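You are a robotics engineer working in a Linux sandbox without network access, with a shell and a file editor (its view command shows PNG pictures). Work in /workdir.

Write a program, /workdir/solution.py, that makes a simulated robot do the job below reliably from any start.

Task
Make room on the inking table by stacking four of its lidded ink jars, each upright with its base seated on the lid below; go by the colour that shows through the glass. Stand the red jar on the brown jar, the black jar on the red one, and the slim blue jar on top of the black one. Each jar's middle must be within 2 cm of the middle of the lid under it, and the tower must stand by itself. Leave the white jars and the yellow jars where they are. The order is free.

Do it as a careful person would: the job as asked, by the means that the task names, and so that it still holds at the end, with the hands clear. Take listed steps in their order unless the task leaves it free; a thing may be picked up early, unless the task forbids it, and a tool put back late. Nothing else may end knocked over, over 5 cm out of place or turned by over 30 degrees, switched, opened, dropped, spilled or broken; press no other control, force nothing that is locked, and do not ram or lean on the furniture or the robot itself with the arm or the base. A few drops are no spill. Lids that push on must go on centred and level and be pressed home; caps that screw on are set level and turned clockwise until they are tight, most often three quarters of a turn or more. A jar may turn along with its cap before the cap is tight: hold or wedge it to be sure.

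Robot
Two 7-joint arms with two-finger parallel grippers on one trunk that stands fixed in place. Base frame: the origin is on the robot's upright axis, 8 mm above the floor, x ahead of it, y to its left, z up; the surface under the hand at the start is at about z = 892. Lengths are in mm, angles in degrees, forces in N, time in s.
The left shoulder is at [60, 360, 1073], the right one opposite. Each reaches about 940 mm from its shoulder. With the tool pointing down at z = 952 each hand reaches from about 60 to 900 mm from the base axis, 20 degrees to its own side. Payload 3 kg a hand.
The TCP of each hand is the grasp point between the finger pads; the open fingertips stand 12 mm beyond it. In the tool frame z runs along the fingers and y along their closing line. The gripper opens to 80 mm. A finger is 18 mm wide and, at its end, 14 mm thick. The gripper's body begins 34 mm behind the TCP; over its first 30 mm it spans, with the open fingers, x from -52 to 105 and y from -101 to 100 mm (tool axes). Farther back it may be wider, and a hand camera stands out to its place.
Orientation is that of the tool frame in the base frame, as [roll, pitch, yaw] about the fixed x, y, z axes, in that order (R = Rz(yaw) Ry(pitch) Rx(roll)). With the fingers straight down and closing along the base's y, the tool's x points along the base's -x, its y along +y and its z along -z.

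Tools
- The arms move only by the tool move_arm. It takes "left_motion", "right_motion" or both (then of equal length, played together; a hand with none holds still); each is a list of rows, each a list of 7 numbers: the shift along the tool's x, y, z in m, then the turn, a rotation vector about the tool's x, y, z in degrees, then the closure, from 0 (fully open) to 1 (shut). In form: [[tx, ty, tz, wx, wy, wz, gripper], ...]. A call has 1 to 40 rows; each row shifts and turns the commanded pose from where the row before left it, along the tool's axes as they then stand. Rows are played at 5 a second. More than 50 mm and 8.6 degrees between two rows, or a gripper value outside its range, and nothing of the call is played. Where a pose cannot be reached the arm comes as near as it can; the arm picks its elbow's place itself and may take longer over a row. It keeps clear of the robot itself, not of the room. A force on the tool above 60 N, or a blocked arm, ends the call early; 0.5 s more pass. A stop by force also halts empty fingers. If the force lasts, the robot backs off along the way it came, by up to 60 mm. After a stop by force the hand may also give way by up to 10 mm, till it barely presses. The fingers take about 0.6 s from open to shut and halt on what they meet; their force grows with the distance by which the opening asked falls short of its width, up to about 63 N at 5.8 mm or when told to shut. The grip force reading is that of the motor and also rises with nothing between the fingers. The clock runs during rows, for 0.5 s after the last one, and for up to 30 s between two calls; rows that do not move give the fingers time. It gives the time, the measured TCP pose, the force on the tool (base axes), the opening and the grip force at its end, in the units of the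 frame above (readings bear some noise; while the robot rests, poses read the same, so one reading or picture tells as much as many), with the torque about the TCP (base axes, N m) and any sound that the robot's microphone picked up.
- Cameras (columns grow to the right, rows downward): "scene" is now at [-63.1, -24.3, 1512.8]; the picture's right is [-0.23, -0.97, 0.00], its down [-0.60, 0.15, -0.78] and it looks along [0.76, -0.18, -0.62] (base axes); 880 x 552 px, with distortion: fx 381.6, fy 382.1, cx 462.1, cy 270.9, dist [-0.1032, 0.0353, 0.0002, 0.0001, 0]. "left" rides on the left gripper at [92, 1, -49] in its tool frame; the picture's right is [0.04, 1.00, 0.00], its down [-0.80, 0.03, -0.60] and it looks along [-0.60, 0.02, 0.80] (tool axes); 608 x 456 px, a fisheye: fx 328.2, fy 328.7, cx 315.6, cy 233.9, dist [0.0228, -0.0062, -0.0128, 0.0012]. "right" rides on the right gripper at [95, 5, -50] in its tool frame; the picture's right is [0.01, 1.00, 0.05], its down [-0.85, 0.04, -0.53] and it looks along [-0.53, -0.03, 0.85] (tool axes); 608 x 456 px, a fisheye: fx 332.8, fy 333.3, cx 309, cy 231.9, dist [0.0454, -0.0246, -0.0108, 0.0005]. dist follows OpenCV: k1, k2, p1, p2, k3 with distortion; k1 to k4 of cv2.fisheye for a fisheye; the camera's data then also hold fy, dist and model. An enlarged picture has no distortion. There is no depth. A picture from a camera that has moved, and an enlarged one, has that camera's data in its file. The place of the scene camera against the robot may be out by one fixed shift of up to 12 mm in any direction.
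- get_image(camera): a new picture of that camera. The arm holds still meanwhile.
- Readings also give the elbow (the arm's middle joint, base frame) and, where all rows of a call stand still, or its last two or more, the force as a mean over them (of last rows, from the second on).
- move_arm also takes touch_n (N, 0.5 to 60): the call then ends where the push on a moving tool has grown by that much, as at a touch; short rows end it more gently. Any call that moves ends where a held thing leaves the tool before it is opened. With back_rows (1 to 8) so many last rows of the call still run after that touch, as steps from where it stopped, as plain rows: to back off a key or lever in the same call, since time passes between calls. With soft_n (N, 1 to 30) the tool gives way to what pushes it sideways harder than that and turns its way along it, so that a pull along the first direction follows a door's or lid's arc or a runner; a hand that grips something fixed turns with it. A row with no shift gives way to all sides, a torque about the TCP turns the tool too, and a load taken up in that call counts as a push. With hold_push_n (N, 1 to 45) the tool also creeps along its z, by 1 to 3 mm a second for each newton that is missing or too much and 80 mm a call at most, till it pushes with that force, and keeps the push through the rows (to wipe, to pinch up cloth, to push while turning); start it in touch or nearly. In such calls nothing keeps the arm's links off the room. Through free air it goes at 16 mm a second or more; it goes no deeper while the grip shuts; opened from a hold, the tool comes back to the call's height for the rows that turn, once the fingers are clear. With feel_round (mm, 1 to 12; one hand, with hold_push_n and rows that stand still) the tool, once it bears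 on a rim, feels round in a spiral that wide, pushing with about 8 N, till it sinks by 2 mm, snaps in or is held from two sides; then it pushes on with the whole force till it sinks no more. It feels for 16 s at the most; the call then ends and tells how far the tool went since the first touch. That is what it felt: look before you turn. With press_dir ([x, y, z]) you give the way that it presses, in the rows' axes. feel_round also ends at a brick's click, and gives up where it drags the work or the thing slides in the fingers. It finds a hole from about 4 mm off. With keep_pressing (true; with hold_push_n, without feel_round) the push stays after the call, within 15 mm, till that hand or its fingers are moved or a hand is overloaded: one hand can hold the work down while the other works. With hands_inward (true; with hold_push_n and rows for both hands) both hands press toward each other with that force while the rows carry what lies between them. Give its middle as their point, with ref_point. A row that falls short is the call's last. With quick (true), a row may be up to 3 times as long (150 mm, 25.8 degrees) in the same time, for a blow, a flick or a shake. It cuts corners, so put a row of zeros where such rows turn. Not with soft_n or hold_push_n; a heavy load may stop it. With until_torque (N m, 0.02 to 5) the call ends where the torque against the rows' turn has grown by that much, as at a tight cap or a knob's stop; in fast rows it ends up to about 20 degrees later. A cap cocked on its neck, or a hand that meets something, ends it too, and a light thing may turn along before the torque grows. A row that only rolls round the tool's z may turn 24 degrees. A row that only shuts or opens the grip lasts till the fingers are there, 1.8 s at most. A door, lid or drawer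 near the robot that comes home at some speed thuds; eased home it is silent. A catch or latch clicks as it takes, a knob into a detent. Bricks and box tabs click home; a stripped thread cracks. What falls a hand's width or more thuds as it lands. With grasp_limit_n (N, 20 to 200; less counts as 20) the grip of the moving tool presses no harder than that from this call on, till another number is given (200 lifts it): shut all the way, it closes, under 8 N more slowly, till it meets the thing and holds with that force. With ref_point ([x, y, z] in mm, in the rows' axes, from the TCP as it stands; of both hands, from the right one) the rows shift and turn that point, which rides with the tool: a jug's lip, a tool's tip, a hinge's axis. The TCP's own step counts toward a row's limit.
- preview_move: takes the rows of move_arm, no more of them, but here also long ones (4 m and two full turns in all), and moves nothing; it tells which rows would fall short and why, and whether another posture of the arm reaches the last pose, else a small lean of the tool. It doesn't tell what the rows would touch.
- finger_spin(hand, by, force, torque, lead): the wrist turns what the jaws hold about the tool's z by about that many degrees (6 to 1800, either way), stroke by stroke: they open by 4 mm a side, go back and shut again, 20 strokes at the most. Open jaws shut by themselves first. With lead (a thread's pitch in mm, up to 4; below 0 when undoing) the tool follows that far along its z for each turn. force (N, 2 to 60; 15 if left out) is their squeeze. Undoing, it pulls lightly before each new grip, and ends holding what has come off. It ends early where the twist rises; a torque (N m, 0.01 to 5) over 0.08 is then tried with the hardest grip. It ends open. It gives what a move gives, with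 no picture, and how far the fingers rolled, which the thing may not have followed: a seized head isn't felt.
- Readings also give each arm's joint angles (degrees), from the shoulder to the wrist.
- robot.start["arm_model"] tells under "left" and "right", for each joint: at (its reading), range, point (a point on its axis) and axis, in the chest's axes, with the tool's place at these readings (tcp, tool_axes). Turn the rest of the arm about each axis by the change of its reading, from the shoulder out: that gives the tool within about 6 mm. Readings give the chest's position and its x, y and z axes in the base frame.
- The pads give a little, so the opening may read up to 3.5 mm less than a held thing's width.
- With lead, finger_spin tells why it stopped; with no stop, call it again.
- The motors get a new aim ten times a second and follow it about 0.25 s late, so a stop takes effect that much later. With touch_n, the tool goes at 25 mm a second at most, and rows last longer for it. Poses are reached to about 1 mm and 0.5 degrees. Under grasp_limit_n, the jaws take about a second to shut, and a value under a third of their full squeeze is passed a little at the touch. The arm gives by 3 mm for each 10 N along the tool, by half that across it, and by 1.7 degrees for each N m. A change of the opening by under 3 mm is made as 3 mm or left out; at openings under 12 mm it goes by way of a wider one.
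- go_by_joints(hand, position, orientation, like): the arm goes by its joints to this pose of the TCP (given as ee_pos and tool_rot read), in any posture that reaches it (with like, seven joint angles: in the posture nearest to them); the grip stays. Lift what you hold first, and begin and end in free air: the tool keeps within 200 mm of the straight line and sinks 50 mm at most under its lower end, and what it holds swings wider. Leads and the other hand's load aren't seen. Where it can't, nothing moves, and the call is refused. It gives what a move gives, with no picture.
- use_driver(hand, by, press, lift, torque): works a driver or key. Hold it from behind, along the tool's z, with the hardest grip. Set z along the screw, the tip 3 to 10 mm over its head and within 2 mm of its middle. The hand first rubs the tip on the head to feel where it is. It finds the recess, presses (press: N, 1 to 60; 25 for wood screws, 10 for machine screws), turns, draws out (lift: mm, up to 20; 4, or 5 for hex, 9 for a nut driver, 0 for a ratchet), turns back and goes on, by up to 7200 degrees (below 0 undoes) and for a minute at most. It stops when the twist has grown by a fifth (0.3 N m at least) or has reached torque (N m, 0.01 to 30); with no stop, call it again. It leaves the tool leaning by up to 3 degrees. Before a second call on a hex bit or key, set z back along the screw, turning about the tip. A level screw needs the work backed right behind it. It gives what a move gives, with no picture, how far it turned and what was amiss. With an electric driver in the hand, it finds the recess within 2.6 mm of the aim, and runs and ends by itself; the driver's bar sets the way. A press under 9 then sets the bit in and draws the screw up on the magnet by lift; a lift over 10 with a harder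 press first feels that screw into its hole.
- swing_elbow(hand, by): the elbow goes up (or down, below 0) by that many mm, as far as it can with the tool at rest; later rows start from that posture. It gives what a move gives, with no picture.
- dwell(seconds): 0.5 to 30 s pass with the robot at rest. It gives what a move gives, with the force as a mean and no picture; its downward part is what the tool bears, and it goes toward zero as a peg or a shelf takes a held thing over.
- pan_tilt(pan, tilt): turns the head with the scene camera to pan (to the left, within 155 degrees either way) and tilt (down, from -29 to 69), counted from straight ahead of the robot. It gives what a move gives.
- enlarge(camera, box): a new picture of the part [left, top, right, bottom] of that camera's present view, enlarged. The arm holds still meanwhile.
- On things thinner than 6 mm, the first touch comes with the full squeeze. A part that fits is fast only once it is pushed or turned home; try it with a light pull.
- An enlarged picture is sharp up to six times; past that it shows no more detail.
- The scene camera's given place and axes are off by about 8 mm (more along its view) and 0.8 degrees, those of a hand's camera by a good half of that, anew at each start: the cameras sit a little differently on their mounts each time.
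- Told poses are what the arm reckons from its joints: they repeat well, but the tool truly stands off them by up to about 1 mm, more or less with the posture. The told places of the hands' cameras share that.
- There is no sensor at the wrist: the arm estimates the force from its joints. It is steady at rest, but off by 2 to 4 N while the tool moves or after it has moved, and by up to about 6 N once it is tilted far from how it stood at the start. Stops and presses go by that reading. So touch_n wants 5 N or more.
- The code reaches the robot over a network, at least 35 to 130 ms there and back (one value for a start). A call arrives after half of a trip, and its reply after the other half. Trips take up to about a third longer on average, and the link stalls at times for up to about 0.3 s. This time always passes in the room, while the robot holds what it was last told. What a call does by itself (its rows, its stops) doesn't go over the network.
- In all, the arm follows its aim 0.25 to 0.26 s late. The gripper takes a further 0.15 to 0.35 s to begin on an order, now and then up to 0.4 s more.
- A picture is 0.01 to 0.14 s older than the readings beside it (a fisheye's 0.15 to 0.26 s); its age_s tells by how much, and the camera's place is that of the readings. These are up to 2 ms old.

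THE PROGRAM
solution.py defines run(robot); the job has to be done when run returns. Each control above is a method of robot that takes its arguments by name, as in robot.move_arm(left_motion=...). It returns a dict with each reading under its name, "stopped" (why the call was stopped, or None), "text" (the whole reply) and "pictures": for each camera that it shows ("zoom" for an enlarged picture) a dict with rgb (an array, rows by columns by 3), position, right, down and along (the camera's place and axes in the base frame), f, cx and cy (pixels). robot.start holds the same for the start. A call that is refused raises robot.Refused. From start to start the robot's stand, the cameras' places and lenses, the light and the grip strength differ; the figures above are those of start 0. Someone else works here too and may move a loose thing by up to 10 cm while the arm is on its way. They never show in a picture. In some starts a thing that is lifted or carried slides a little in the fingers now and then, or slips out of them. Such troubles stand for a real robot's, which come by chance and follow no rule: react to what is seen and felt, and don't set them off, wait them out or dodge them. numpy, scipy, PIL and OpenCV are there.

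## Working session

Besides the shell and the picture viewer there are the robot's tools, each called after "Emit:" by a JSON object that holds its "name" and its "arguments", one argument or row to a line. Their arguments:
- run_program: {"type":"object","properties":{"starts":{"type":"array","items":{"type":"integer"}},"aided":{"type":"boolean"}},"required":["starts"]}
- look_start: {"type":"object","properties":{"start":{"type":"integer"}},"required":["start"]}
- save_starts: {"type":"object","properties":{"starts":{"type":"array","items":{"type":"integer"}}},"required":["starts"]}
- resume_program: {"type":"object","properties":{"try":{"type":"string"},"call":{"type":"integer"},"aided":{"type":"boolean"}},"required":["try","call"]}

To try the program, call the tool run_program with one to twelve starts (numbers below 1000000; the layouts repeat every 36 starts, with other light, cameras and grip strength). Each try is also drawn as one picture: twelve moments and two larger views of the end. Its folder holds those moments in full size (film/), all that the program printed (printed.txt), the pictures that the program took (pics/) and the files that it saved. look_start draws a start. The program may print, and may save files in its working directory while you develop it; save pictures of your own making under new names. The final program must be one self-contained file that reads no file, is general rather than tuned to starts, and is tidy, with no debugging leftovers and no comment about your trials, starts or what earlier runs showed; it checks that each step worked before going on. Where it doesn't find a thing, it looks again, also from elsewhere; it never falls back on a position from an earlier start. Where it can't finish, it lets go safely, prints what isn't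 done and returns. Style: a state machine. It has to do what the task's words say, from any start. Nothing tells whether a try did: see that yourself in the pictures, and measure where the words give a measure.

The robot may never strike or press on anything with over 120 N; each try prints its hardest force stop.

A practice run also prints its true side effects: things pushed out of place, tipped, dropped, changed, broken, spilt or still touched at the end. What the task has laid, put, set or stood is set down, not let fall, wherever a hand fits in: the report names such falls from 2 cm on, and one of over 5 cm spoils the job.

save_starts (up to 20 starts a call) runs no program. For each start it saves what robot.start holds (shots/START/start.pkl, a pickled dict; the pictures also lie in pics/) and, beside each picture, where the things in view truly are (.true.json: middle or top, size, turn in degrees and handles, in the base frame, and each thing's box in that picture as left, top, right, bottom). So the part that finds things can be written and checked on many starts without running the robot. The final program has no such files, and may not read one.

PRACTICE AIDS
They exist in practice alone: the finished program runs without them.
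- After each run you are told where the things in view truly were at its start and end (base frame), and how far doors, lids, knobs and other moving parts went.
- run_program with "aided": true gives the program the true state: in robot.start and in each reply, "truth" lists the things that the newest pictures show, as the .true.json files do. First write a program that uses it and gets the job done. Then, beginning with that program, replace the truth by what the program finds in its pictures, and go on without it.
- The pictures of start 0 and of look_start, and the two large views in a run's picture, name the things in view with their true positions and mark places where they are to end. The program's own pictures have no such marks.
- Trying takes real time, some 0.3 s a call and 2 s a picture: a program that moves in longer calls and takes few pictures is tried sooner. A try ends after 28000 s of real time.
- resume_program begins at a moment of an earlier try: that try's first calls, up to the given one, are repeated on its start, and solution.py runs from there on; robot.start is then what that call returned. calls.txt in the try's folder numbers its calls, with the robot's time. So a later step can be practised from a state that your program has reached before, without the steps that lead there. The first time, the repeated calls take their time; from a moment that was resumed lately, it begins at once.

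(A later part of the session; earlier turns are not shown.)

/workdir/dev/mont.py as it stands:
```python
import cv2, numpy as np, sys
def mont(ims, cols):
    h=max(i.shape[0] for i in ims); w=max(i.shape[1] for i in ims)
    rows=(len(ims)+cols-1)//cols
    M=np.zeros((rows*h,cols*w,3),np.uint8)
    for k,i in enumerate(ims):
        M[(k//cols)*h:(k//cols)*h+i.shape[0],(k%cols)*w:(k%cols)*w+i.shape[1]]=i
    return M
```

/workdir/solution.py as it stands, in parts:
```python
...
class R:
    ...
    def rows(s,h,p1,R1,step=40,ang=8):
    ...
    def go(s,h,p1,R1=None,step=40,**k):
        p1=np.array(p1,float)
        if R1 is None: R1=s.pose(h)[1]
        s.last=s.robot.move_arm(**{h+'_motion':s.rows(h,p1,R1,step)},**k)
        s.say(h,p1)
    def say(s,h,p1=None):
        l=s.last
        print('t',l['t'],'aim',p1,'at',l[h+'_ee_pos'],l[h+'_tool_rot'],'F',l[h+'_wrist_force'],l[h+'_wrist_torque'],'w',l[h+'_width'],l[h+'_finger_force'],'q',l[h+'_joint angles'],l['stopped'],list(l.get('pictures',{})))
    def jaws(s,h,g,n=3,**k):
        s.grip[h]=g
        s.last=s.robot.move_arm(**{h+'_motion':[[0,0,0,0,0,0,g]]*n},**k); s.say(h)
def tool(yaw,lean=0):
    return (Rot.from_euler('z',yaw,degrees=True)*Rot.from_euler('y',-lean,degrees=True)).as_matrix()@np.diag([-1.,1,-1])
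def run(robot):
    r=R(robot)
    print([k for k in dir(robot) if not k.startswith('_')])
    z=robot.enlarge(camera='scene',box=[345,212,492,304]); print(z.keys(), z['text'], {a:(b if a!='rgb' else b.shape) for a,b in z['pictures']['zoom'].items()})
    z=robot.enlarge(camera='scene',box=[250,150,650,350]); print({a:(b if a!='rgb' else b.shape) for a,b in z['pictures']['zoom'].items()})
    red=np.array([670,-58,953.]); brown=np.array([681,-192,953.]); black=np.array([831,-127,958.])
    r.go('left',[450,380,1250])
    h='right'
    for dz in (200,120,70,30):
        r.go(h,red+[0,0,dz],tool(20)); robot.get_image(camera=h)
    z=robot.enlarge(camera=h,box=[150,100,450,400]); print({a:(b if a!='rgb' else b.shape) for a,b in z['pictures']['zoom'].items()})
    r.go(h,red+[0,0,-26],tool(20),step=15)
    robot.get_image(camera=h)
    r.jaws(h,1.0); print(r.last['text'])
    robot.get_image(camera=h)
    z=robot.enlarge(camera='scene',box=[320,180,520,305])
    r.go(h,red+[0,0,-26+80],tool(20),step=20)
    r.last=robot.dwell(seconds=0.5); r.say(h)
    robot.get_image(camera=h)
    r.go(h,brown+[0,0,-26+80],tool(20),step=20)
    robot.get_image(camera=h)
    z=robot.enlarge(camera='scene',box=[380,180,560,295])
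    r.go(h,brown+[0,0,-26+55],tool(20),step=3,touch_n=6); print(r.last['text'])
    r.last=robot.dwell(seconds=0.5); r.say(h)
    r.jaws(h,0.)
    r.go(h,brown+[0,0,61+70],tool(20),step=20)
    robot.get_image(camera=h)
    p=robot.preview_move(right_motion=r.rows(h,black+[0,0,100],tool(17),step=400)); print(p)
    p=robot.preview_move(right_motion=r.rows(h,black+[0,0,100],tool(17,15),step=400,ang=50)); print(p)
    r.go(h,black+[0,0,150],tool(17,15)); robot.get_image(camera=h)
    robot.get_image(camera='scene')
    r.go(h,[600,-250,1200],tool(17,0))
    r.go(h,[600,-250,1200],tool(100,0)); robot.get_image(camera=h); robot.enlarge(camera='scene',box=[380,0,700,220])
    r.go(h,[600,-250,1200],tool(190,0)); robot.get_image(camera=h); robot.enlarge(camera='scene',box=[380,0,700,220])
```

View /workdir/dev/m0.png

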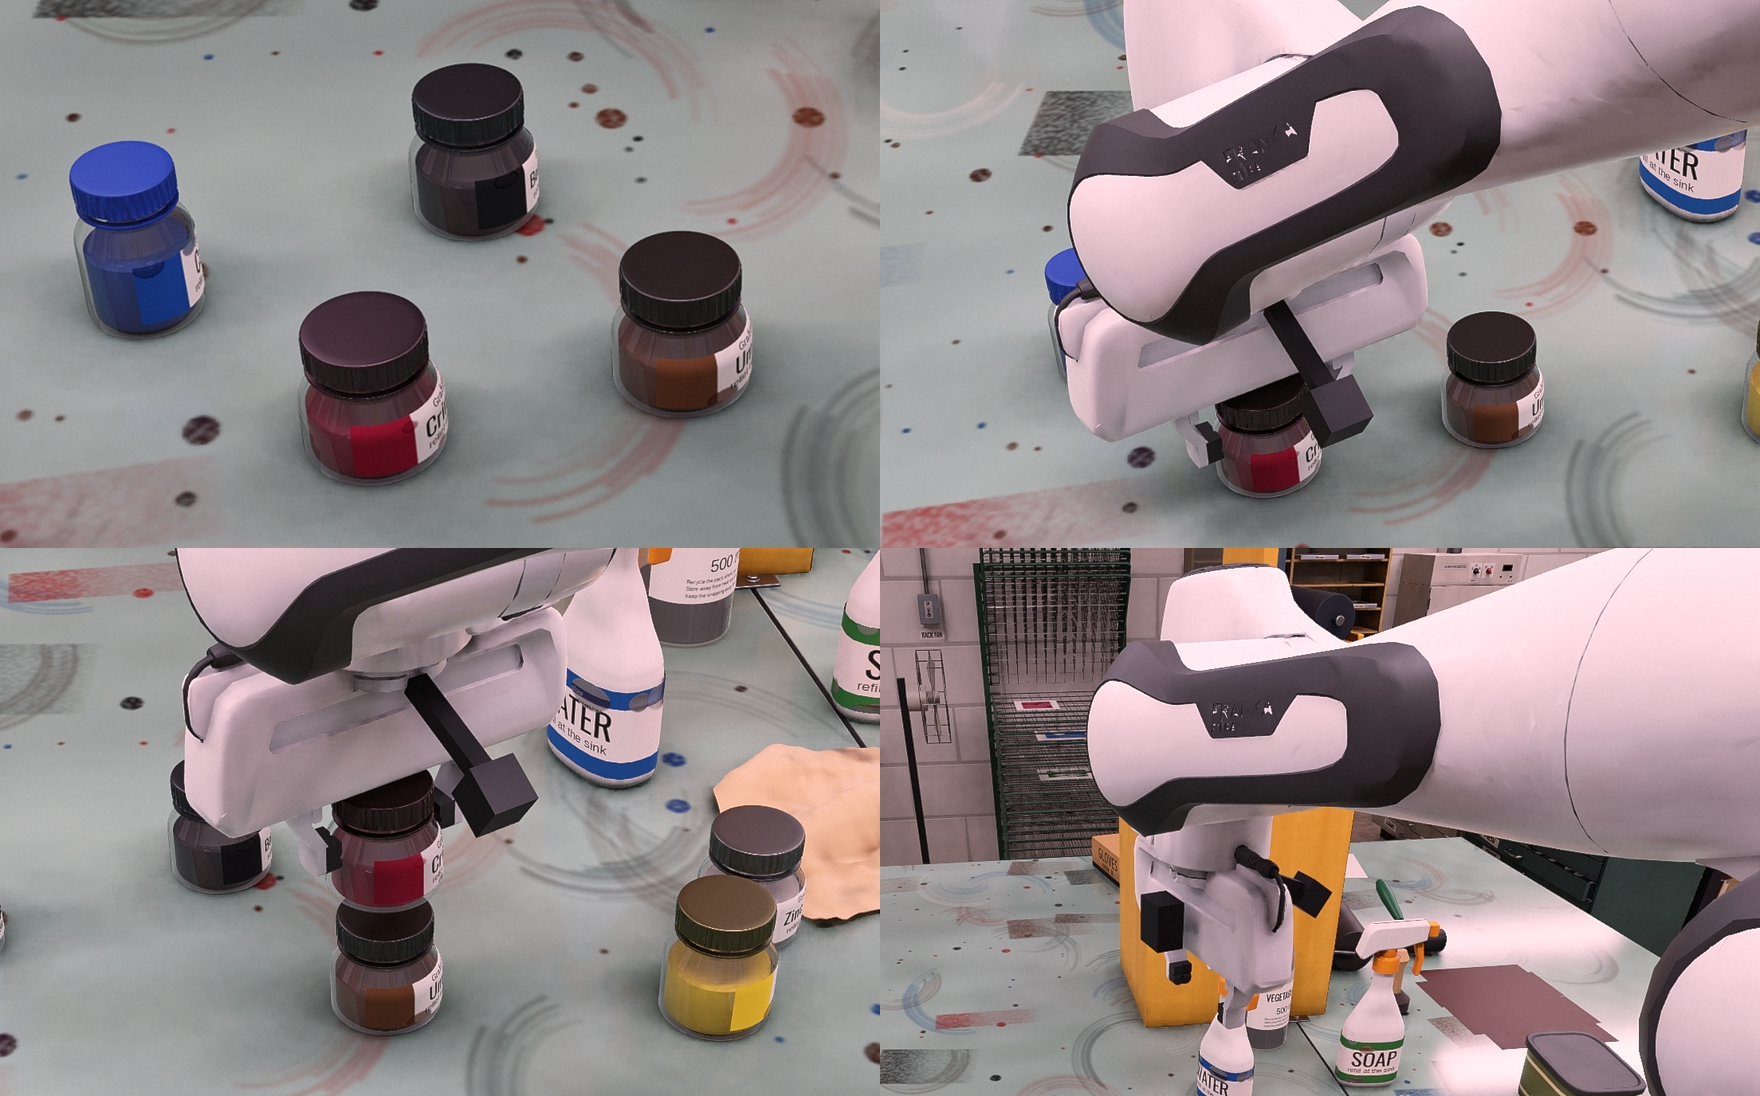

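View /workdir/dev/m1.png

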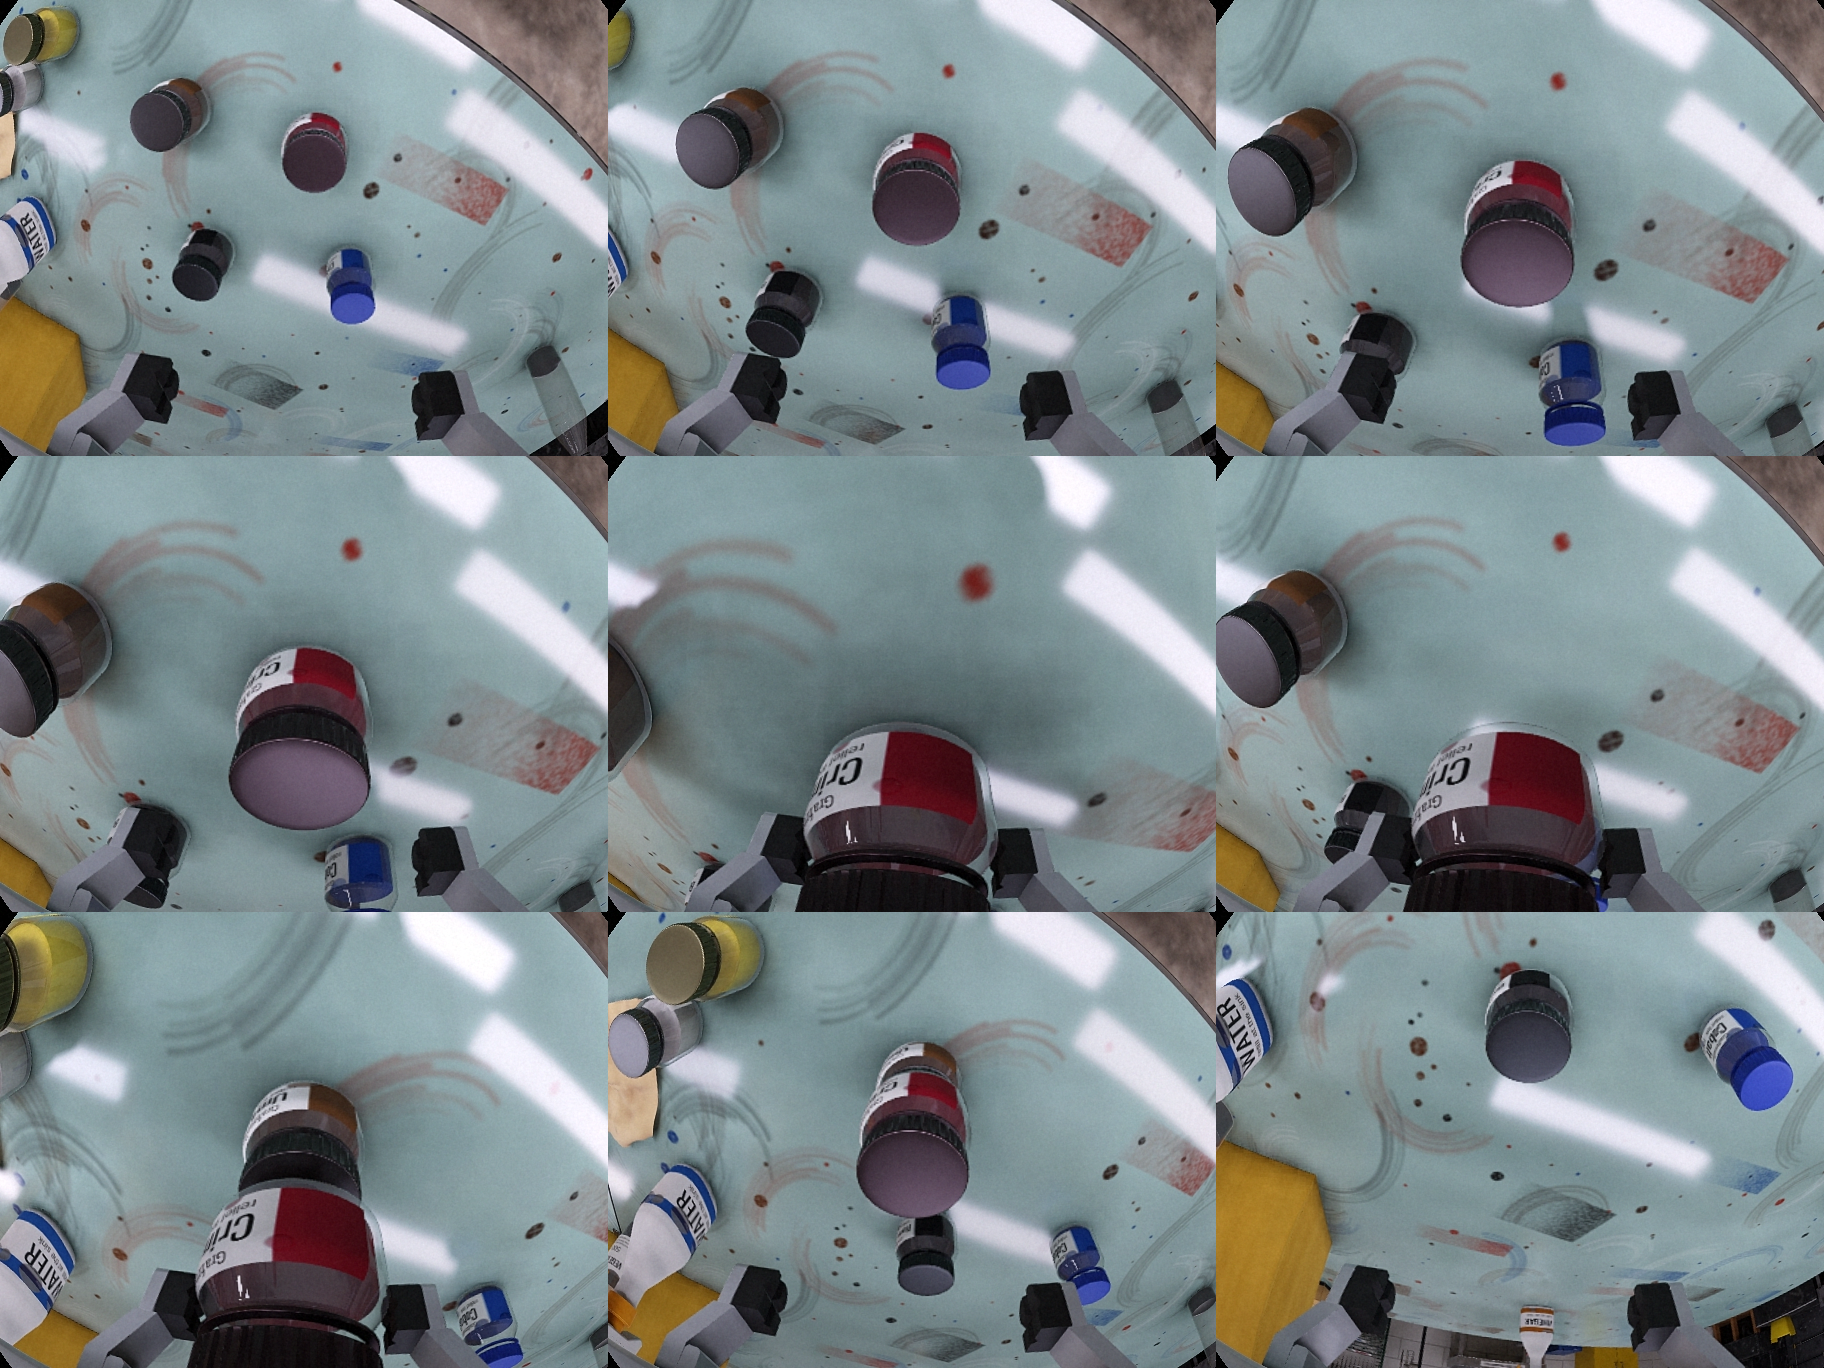

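```bash
cd /workdir && python3 - <<'E'
s=open('solution.py').read()
head=s[:s.index('def run(robot)')]
open('dev/head.py','w').write(head)
open('solution.py','w').write(head+'''
def run(robot):
    r=R(robot)
    red=np.array([670,-58,953.]); brown=np.array([681,-192,953.]); black=np.array([831,-127,958.]); blue=np.array([788,30,968.])
    r.go('left',[450,380,1250])
    h='right'
    def truth():
        print('   TRUTH',[(t['name'],t['centre'],t['tilt'],t['yaw']) for t in robot.get_image(camera='scene')['truth'] if t['name'] in('ink jar','lid') and abs(t['centre'][1]+58)<50])
    r.go(h,red+[0,0,50],tool(20))
    for d in (6,14,17,19,21,23,25):
        r.go(h,red+[0,0,-d],tool(20),step=10); r.jaws(h,1.,grasp_limit_n=20); print('DEPTH',953-r.last['right_ee_pos'][2],r.last['right_width']); r.jaws(h,0.)
    r.go(h,red+[0,0,-40],tool(20),step=1,touch_n=5); print('PALM',953-r.last['right_ee_pos'][2])
    for lean in (15,30):
        r.go(h,red+[0,0,50],tool(20,lean)); r.go(h,red+[0,0,-15],tool(20,lean),step=10)
        r.go(h,red+[0,0,-35],tool(20,lean),step=1,touch_n=5); print('PALM',lean,953-r.last['right_ee_pos'][2])
    r.go(h,red+[0,0,-22],tool(20,30)); r.jaws(h,1.,grasp_limit_n=200); robot.get_image(camera=h); truth()
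    r.go(h,red+[0,0,60],tool(20,30));truth()
    r.go(h,[560,-100,1200],tool(20,0))
    r.go(h,[520,-100,1250],tool(85,0))
    robot.pan_tilt(pan=-7,tilt=15); robot.enlarge(camera='scene',box=[300,150,650,370])
    r.go(h,[520,-100,1250],tool(-7,0)); robot.enlarge(camera='scene',box=[300,150,650,370])
    r.go(h,red+[0,0,60],tool(20,30)); r.go(h,red+[0,0,-25],tool(20,30),step=3,touch_n=5); r.jaws(h,0.)
    r.go(h,red+[0,0,100],tool(20,30))
    r.go(h,[480,-100,1470],tool(82,0)); robot.pan_tilt(pan=-7,tilt=0); robot.enlarge(camera='scene',box=[300,120,620,320])
    r.go(h,[480,-100,1470],tool(-8,0)); robot.enlarge(camera='scene',box=[300,120,620,320]); robot.get_image(camera='scene')
''')
E
```

```text
(no output)
```

Emit:
{"name": "run_program", "arguments": {
  "starts": [0],
  "aided": true
}}

```text
start 0: the program ran to its end; ended at 94 s after 52 calls; force stops 0; side effects: none; picture: runs/003_start0/film.png
truly, at the start (base frame, mm): ink jar middle [670.0, -58.0, 921.0], turned -7.0 degrees; ink jar middle [681.0, -192.0, 921.0], turned -19.0 degrees; ink jar middle [831.0, -127.0, 923.0], turned 9.0 degrees; ink jar middle [788.0, 30.0, 928.0], turned 10.0 degrees; lid middle [634.0, -363.0, 957.0], turned 8.0 degrees; ink jar middle [634.0, -363.0, 926.0], turned 8.0 degrees; lid middle [681.0, -192.0, 947.0], turned -19.0 degrees; lid middle [670.0, -58.0, 947.0], turned -7.0 degrees; lid middle [700.0, -408.0, 952.0], turned -26.0 degrees; lid middle [788.0, 30.0, 962.0], turned 10.0 degrees; ink jar middle [700.0, -408.0, 923.0], turned -26.0 degrees; water spray bottle trigger middle [857.0, -398.0, 1072.0], turned to -0.0 degrees (shut 0.0, open 20.0); lid middle [630.0, -593.0, 937.0], turned 21.0 degrees; lid middle [831.0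, -127.0, 952.0], turned 9.0 degrees; ink jar middle [630.0, -593.0, 916.0], turned 21.0 degrees; lid middle [850.0, 448.0, 1119.0], turned 31.0 degrees
truly, at the end (base frame, mm): ink jar middle [671.0, -59.0, 921.0], turned -7.0 degrees; ink jar middle [681.0, -192.0, 921.0], turned -19.0 degrees; ink jar middle [831.0, -127.0, 923.0], turned 9.0 degrees; ink jar middle [788.0, 30.0, 928.0], turned 10.0 degrees; lid middle [850.0, 448.0, 1119.0], turned 31.0 degrees
truly, parts that move: water spray bottle trigger turns from 0 (shut) to 20 (open) degrees: -0 at the start, -0 to -0 on the way, -0 at the end
7 aim [670. -58. 931.] at [669.9, -57.8, 930.8] [-179.9, 29.9, -160.0] F [-0.1, 0.6, 0.9] [0.2, 0.16, 0.08] w 80.0 0.1 q [22.6, 24.7, 1.9, 117.9, -21.9, 8.1, 25.1] None []
t 64.5 aim None at [670.0, -57.6, 931.2] [-179.8, 29.9, -160.0] F [-0.1, 0.2, 0.8] [0.18, 0.13, 0.1] w 58.6 63.2 q [22.7, 24.7, 1.8, 117.9, -21.9, 8.1, 25.2] None []
   TRUTH [('ink jar', [670.0, -57.0, 921.0], 0, -7.0), ('lid', [670.0, -57.0, 947.0], 0, -7.0)]
t 66.2 aim [ 670.  -58. 1013.] at [669.7, -58.5, 1013.1] [179.7, 30.3, -160.2] F [0.6, 0.8, -0.4] [0.14, 0.08, -0.07] w 58.6 62.5 q [18.0, 16.2, 7.8, 117.4, -15.6, 16.9, 18.8] None []
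   TRUTH [('ink jar', [670.0, -58.0, 1003.0], 1, -7.0), ('lid', [670.0, -58.0, 1029.0], 1, -7.0)]
t 68.1 aim [ 560. -100. 1200.] at [560.9, -99.6, 1200.2] [-179.9, -0.2, -159.7] F [1.0, 0.5, -1.7] [0.19, 0.07, 0.04] w 58.6 63.2 q [14.8, 0.4, 12.8, 98.9, -0.2, 80.9, 7.2] None []
t 70.5 aim [ 520. -100. 1250.] at [520.6, -100.5, 1249.8] [179.9, 0.1, -95.3] F [0.1, -0.2, -3.0] [0.24, 0.13, 0.14] w 58.6 63.2 q [16.4, -5.4, 12.2, 98.4, 1.3, 87.0, -56.2] None []
t 75.1 aim [ 520. -100. 1250.] at [520.0, -99.6, 1249.7] [179.9, -0.1, 173.3] F [-1.3, 2.2, -1.0] [0.07, -0.13, -0.07] w 58.6 63.0 q [12.9, -5.6, 15.6, 98.5, 1.6, 86.9, 35.1] None []
t 77.6 aim [ 670.  -58. 1013.] at [670.0, -59.4, 1013.5] [179.9, 30.0, -160.4] F [0.6, 1.7, -1.0] [-0.07, 0.22, 0.04] w 58.6 63.3 q [13.4, 16.3, 12.5, 117.2, -19.2, 17.8, 21.6] None []
t 84.2 aim [670. -58. 928.] at [670.6, -59.2, 931.0] [-179.8, 29.9, -159.9] F [1.8, 1.2, 1.2] [-0.01, 0.25, 0.09] w 58.6 63.5 q [18.8, 24.9, 5.3, 117.5, -26.8, 8.7, 28.4] stopped in row 29 (right hand): the force on the tool changed by as much as was asked; the commanded pose now lies on the row's line, as far along as the tool got []
t 85.8 aim None at [670.6, -59.2, 931.0] [-179.8, 29.9, -159.9] F [1.8, 1.3, 1.2] [-0.02, 0.26, 0.09] w 79.7 0.0 q [18.8, 24.9, 5.3, 117.5, -26.7, 8.7, 28.4] None []
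t 87.2 aim [ 670.  -58. 1053.] at [669.5, -58.4, 1052.9] [-179.9, 29.9, -159.9] F [0.6, -0.2, 1.3] [0.16, 0.05, 0.04] w 79.7 0.0 q [12.4, 12.9, 14.2, 115.6, -15.5, 22.8, 18.1] None []
t 90.8 aim [ 480. -100. 1470.] at [480.7, -98.7, 1461.6] [-179.6, 0.6, -98.7] F [0.4, -0.6, 0.4] [0.29, 0.05, 0.06] w 79.7 0.1 q [21.4, 19.6, 21.1, 27.8, -9.4, 132.7, -46.4] None []
t 93.6 aim [ 480. -100. 1470.] at [479.7, -99.5, 1462.3] [-179.5, 0.5, -125.1] F [-0.2, -1.1, 1.6] [0.42, -0.1, 0.08] w 79.7 0.0 q [25.3, 21.2, 15.5, 24.2, -8.3, 134.4, -21.0] None []
```

```bash
cd /workdir && grep -h "DEPTH\|PALM" runs/003_start0/printed.txt; grep -B1 PALM runs/003_start0/printed.txt | cut -c1-200; ls runs/003_start0/pics | grep png | tr '\n' ' '; python3 -c "
import sys,glob,json; sys.path.insert(0,'dev')
from mont import *
P='runs/003_start0/pics/'
fs=sorted(glob.glob(P+'*zoom.png'))
cv2.imwrite('dev/m0.png',mont([cv2.imread(f) for f in fs],2))
"
```

```text
DEPTH 5.399999999999977 49.6
DEPTH 13.700000000000045 52.7
DEPTH 17.399999999999977 55.8
DEPTH 18.600000000000023 57.0
DEPTH 21.399999999999977 59.2
DEPTH 22.899999999999977 59.2
DEPTH 25.100000000000023 59.2
PALM 34.299999999999955
PALM 15 29.799999999999955
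PALM 30 25.600000000000023
t 46.8 aim [670. -58. 913.] at [670.1, -57.5, 918.7] [-179.8, -0.2, -159.9] F [-0.1, -0.3, 1.0] [0.34, 0.11, 0.09] w 80.0 0.1 q [16.3, 33.1, 11.9, 95.0, -8.3, 52.9, 11.2] stopped in row 13 (right hand
PALM 34.299999999999955
--
t 55.0 aim [670. -58. 918.] at [670.4, -59.4, 923.2] [179.9, 15.1, -159.8] F [-0.1, 1.4, 0.5] [0.11, 0.09, -0.05] w 80.0 0.1 q [16.5, 27.0, 10.3, 109.1, -11.8, 29.7, 14.4] stopped in row 20 (right han
PALM 15 29.799999999999955
--
t 61.9 aim [670. -58. 918.] at [669.7, -58.7, 927.4] [-179.9, 29.9, -160.0] F [0.3, 0.2, 1.5] [0.15, 0.15, 0.2] w 80.0 0.1 q [22.7, 25.0, 1.7, 118.1, -22.0, 7.7, 25.2] stopped in row 16 (right hand): 
PALM 30 25.600000000000023
000_left.png 000_right.png 000_scene.png 044_right.png 045_scene.png 047_scene.png 052_zoom.png 054_zoom.png 064_zoom.png 066_zoom.png 067_scene.png 
```

View /workdir/dev/m0.png

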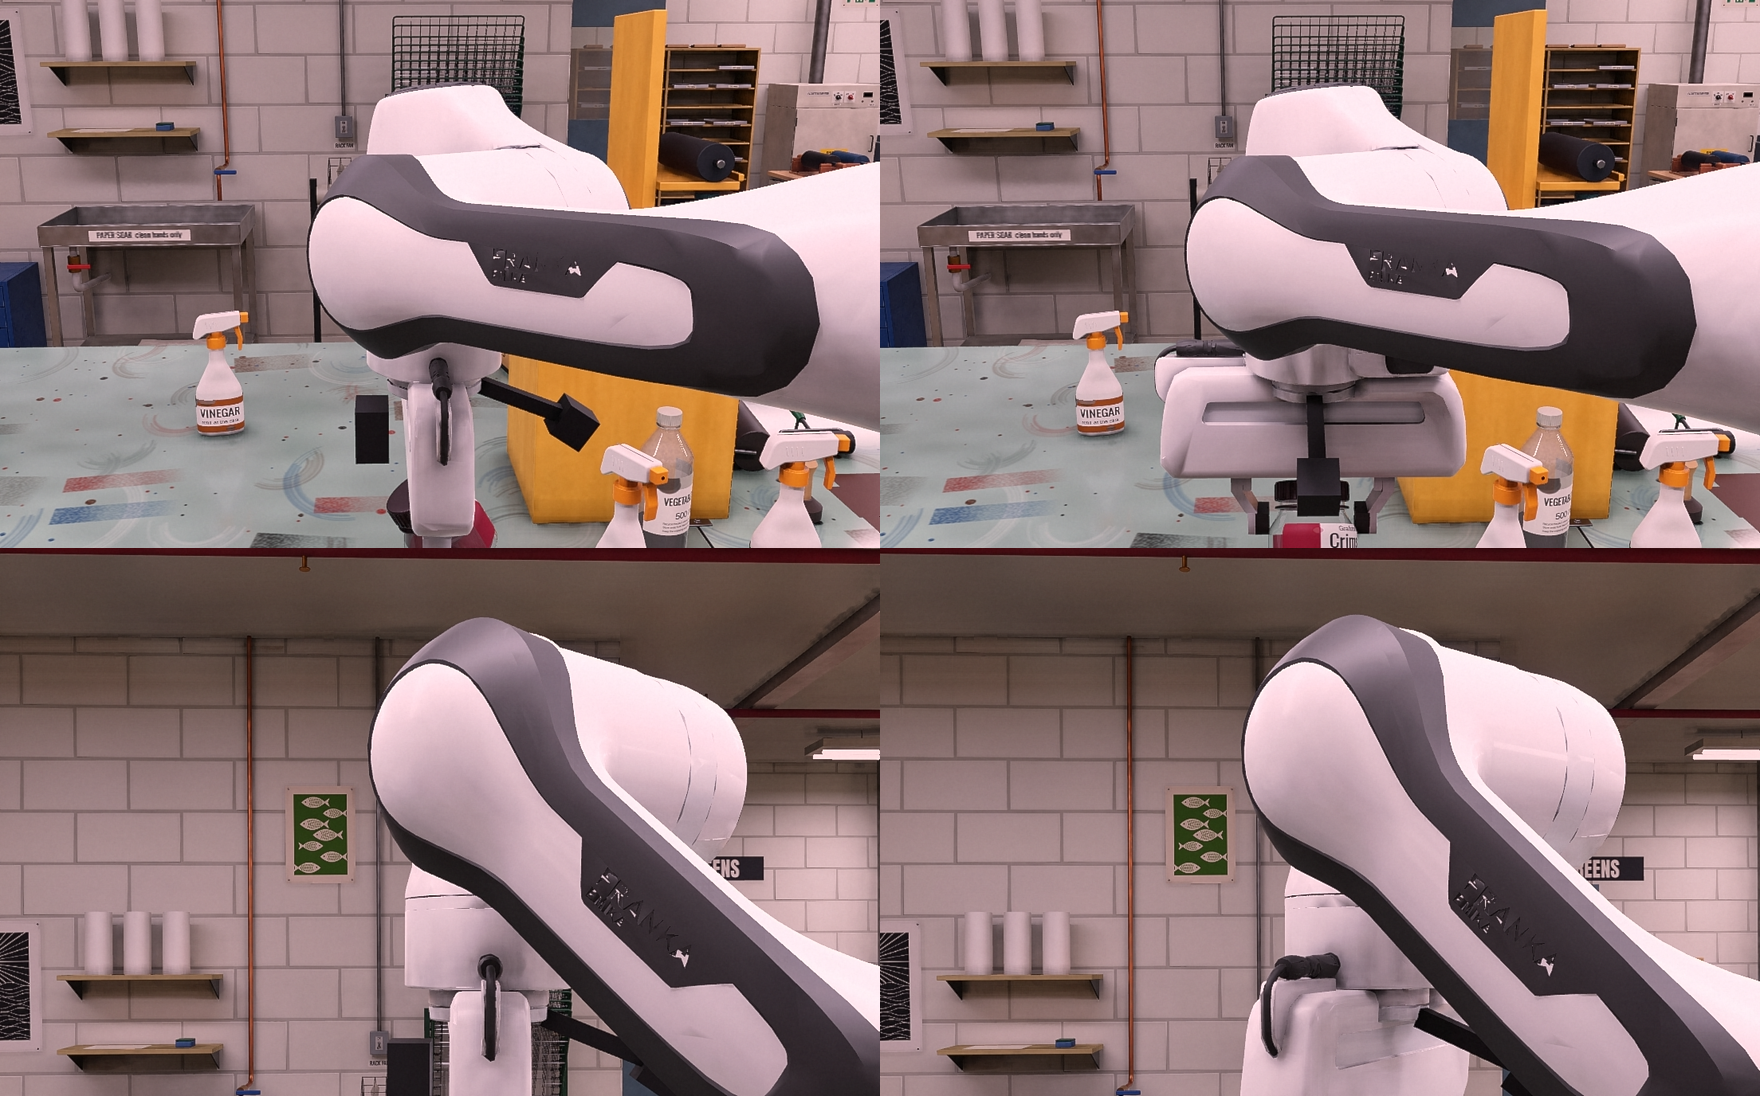

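```bash
cd /workdir && cp dev/head.py solution.py && cat >> solution.py <<'E'

SH={'left':np.array([60,360.]),'right':np.array([60,-360.])}
def run(robot):
    r=R(robot); log=[]; known={}
    def shot(cam,tag,box=None):
        z=robot.enlarge(camera=cam,box=box) if box else robot.get_image(camera=cam)
        log.append(dict(tag=tag,cam=cam,pic=list(z['pictures'].values())[0],truth=z['truth'],state={k:v for k,v in state.items() if k not in('pictures','truth','text')}))
        return z['truth']
    state=dict(robot.start)
    class Rob:
        def move_arm(s,**k):
            state.update(robot.move_arm(**k)); return state
    r.robot=Rob(); r.last=state
    def both(x,y,z,yaw,lean):
        a=r.rows('left',np.array([x,y,z]),tool(-yaw,lean)); b=r.rows('right',np.array([x,-y,z]),tool(yaw,lean))
        n=max(len(a),len(b)); a+=[[0]*7]*(n-len(a)); b+=[[0]*7]*(n-len(b))
        r.robot.move_arm(left_motion=a,right_motion=b); r.say('left',[x,y,z]); r.say('right')
    def survey(tag):
        for i,p in enumerate([(560,190,1290,15,-15),(720,250,1255,100,0),(600,480,1330,75,15),(400,420,1320,48,15)]):
            both(*p)
            for h in SH: shot(h,f'{tag}{i}')
        robot.pan_tilt(pan=0,tilt=36)
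        T=shot('scene',tag+'S'); p=log[-1]['pic']; f=p['f']
        shot('scene',tag+'Z',[int(max(0,p['cx']-.55*f)),int(max(0,p['cy']-.345*f)),int(min(880,p['cx']+.55*f)),int(min(552,p['cy']+.345*f))])
        return T
    a=r.rows('left',np.array([*state['left_ee_pos'][:2],1270]),tool(0)); b=r.rows('right',np.array([*state['right_ee_pos'][:2],1270]),tool(0))
    n=max(len(a),len(b)); a+=[[0]*7]*(n-len(a)); b+=[[0]*7]*(n-len(b)); r.robot.move_arm(left_motion=a,right_motion=b)
    J=[t for t in robot.start['truth'] if t['name']=='ink jar'][:4]
    names=['red','brown','black','blue']; H=dict(red=61,brown=61,black=66,blue=76)
    def upd(T,tag):
        J=[t for t in T if t['name']=='ink jar'][:4]
        print('  TRUTH',tag,state['t'],[(t['centre'],t.get('tilt')) for t in J])
        if len(J)==4 and J[3]['size'][0]==52:
            for n,t in zip(names,J): known[n]=np.array([*t['centre'][:2],t['foot_top_z'][1]+3])
    upd(robot.start['truth'],'start')
    try:
        upd(survey('a'),'surveyed')
        for name,under in (('red','brown'),('black','red'),('blue','black')):
            def need(h,p,dz):
                d=np.linalg.norm(p[:2]-SH[h])
                for l in range(0,60,5):
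                    a=np.radians(l)
                    if np.hypot(d-88*np.cos(a)-207*np.sin(a),p[2]+dz+207*np.cos(a)-88*np.sin(a)-1073)<700: break
                return l
            lean,_,h=min((max(need(h,known[name],70),need(h,known[under],120)),h=='left',h) for h in SH)
            head=lambda p: np.degrees(np.arctan2(*(p[:2]-SH[h])[::-1]))
            print('JAR',name,h,lean)
            dep=(30.5-25.5*np.sin(np.radians(lean)))/np.cos(np.radians(lean))
            for k in range(3):
                p=known[name]; Rg=tool(head(p),lean)
                if k==0: r.go(h,[p[0]-120,p[1],1240],tool(head(p),max(lean,15)));upd(state['truth'],'way')
                r.go(h,p+[0,0,70],Rg); shot(h,'hover '+name); upd(state['truth'],'hover')
                if np.linalg.norm(known[name]-p)>4: continue
                r.go(h,p+[0,0,25],Rg); shot(h,'low '+name); upd(state['truth'],'low')
                if np.linalg.norm(known[name]-p)<=4: break
            r.go(h,p-[0,0,dep],Rg,step=5,touch_n=8); r.jaws(h,1.); shot(h,'grasped '+name); upd(state['truth'],'grasped')
            q=known[under]; up=H[name]-dep
            r.go(h,[p[0],p[1],p[2]+70],Rg); shot(h,'lifted '+name); upd(shot('scene','lifted '+name),'lifted')
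            r.go(h,[p[0]-30,p[1],q[2]+up+40],Rg)
            q=known[under];Rp=tool(head(q),lean)
            r.go(h,q+[0,0,up+55],Rp); shot(h,'over '+name); upd(state['truth'],'over')
            if state[h+'_width']<40: print('LOST'); break
            q=known[under]
            r.go(h,q+[0,0,up+15],Rp,step=15); shot(h,'near '+name); upd(state['truth'],'near')
            r.go(h,q+[0,0,up-6],Rp,step=2,touch_n=5); shot(h,'set '+name); upd(state['truth'],'set')
            r.jaws(h,0.)
            r.go(h,q+[0,0,up+80],Rp,step=20); shot(h,'left '+name); upd(state['truth'],'released')
            s=1 if h=='left' else -1
            r.go(h,[q[0]-100,q[1],1280],Rp)
            r.go(h,[400,420*s,1320],tool(-48*s,15)); upd(shot('scene','parked '+name),'parked')
        r.grip={'left':0.,'right':0.}
        upd(survey('b'),'end')
    finally:
        pickle.dump(log,open('log.pkl','wb'))
E
```

```text
(no output)
```

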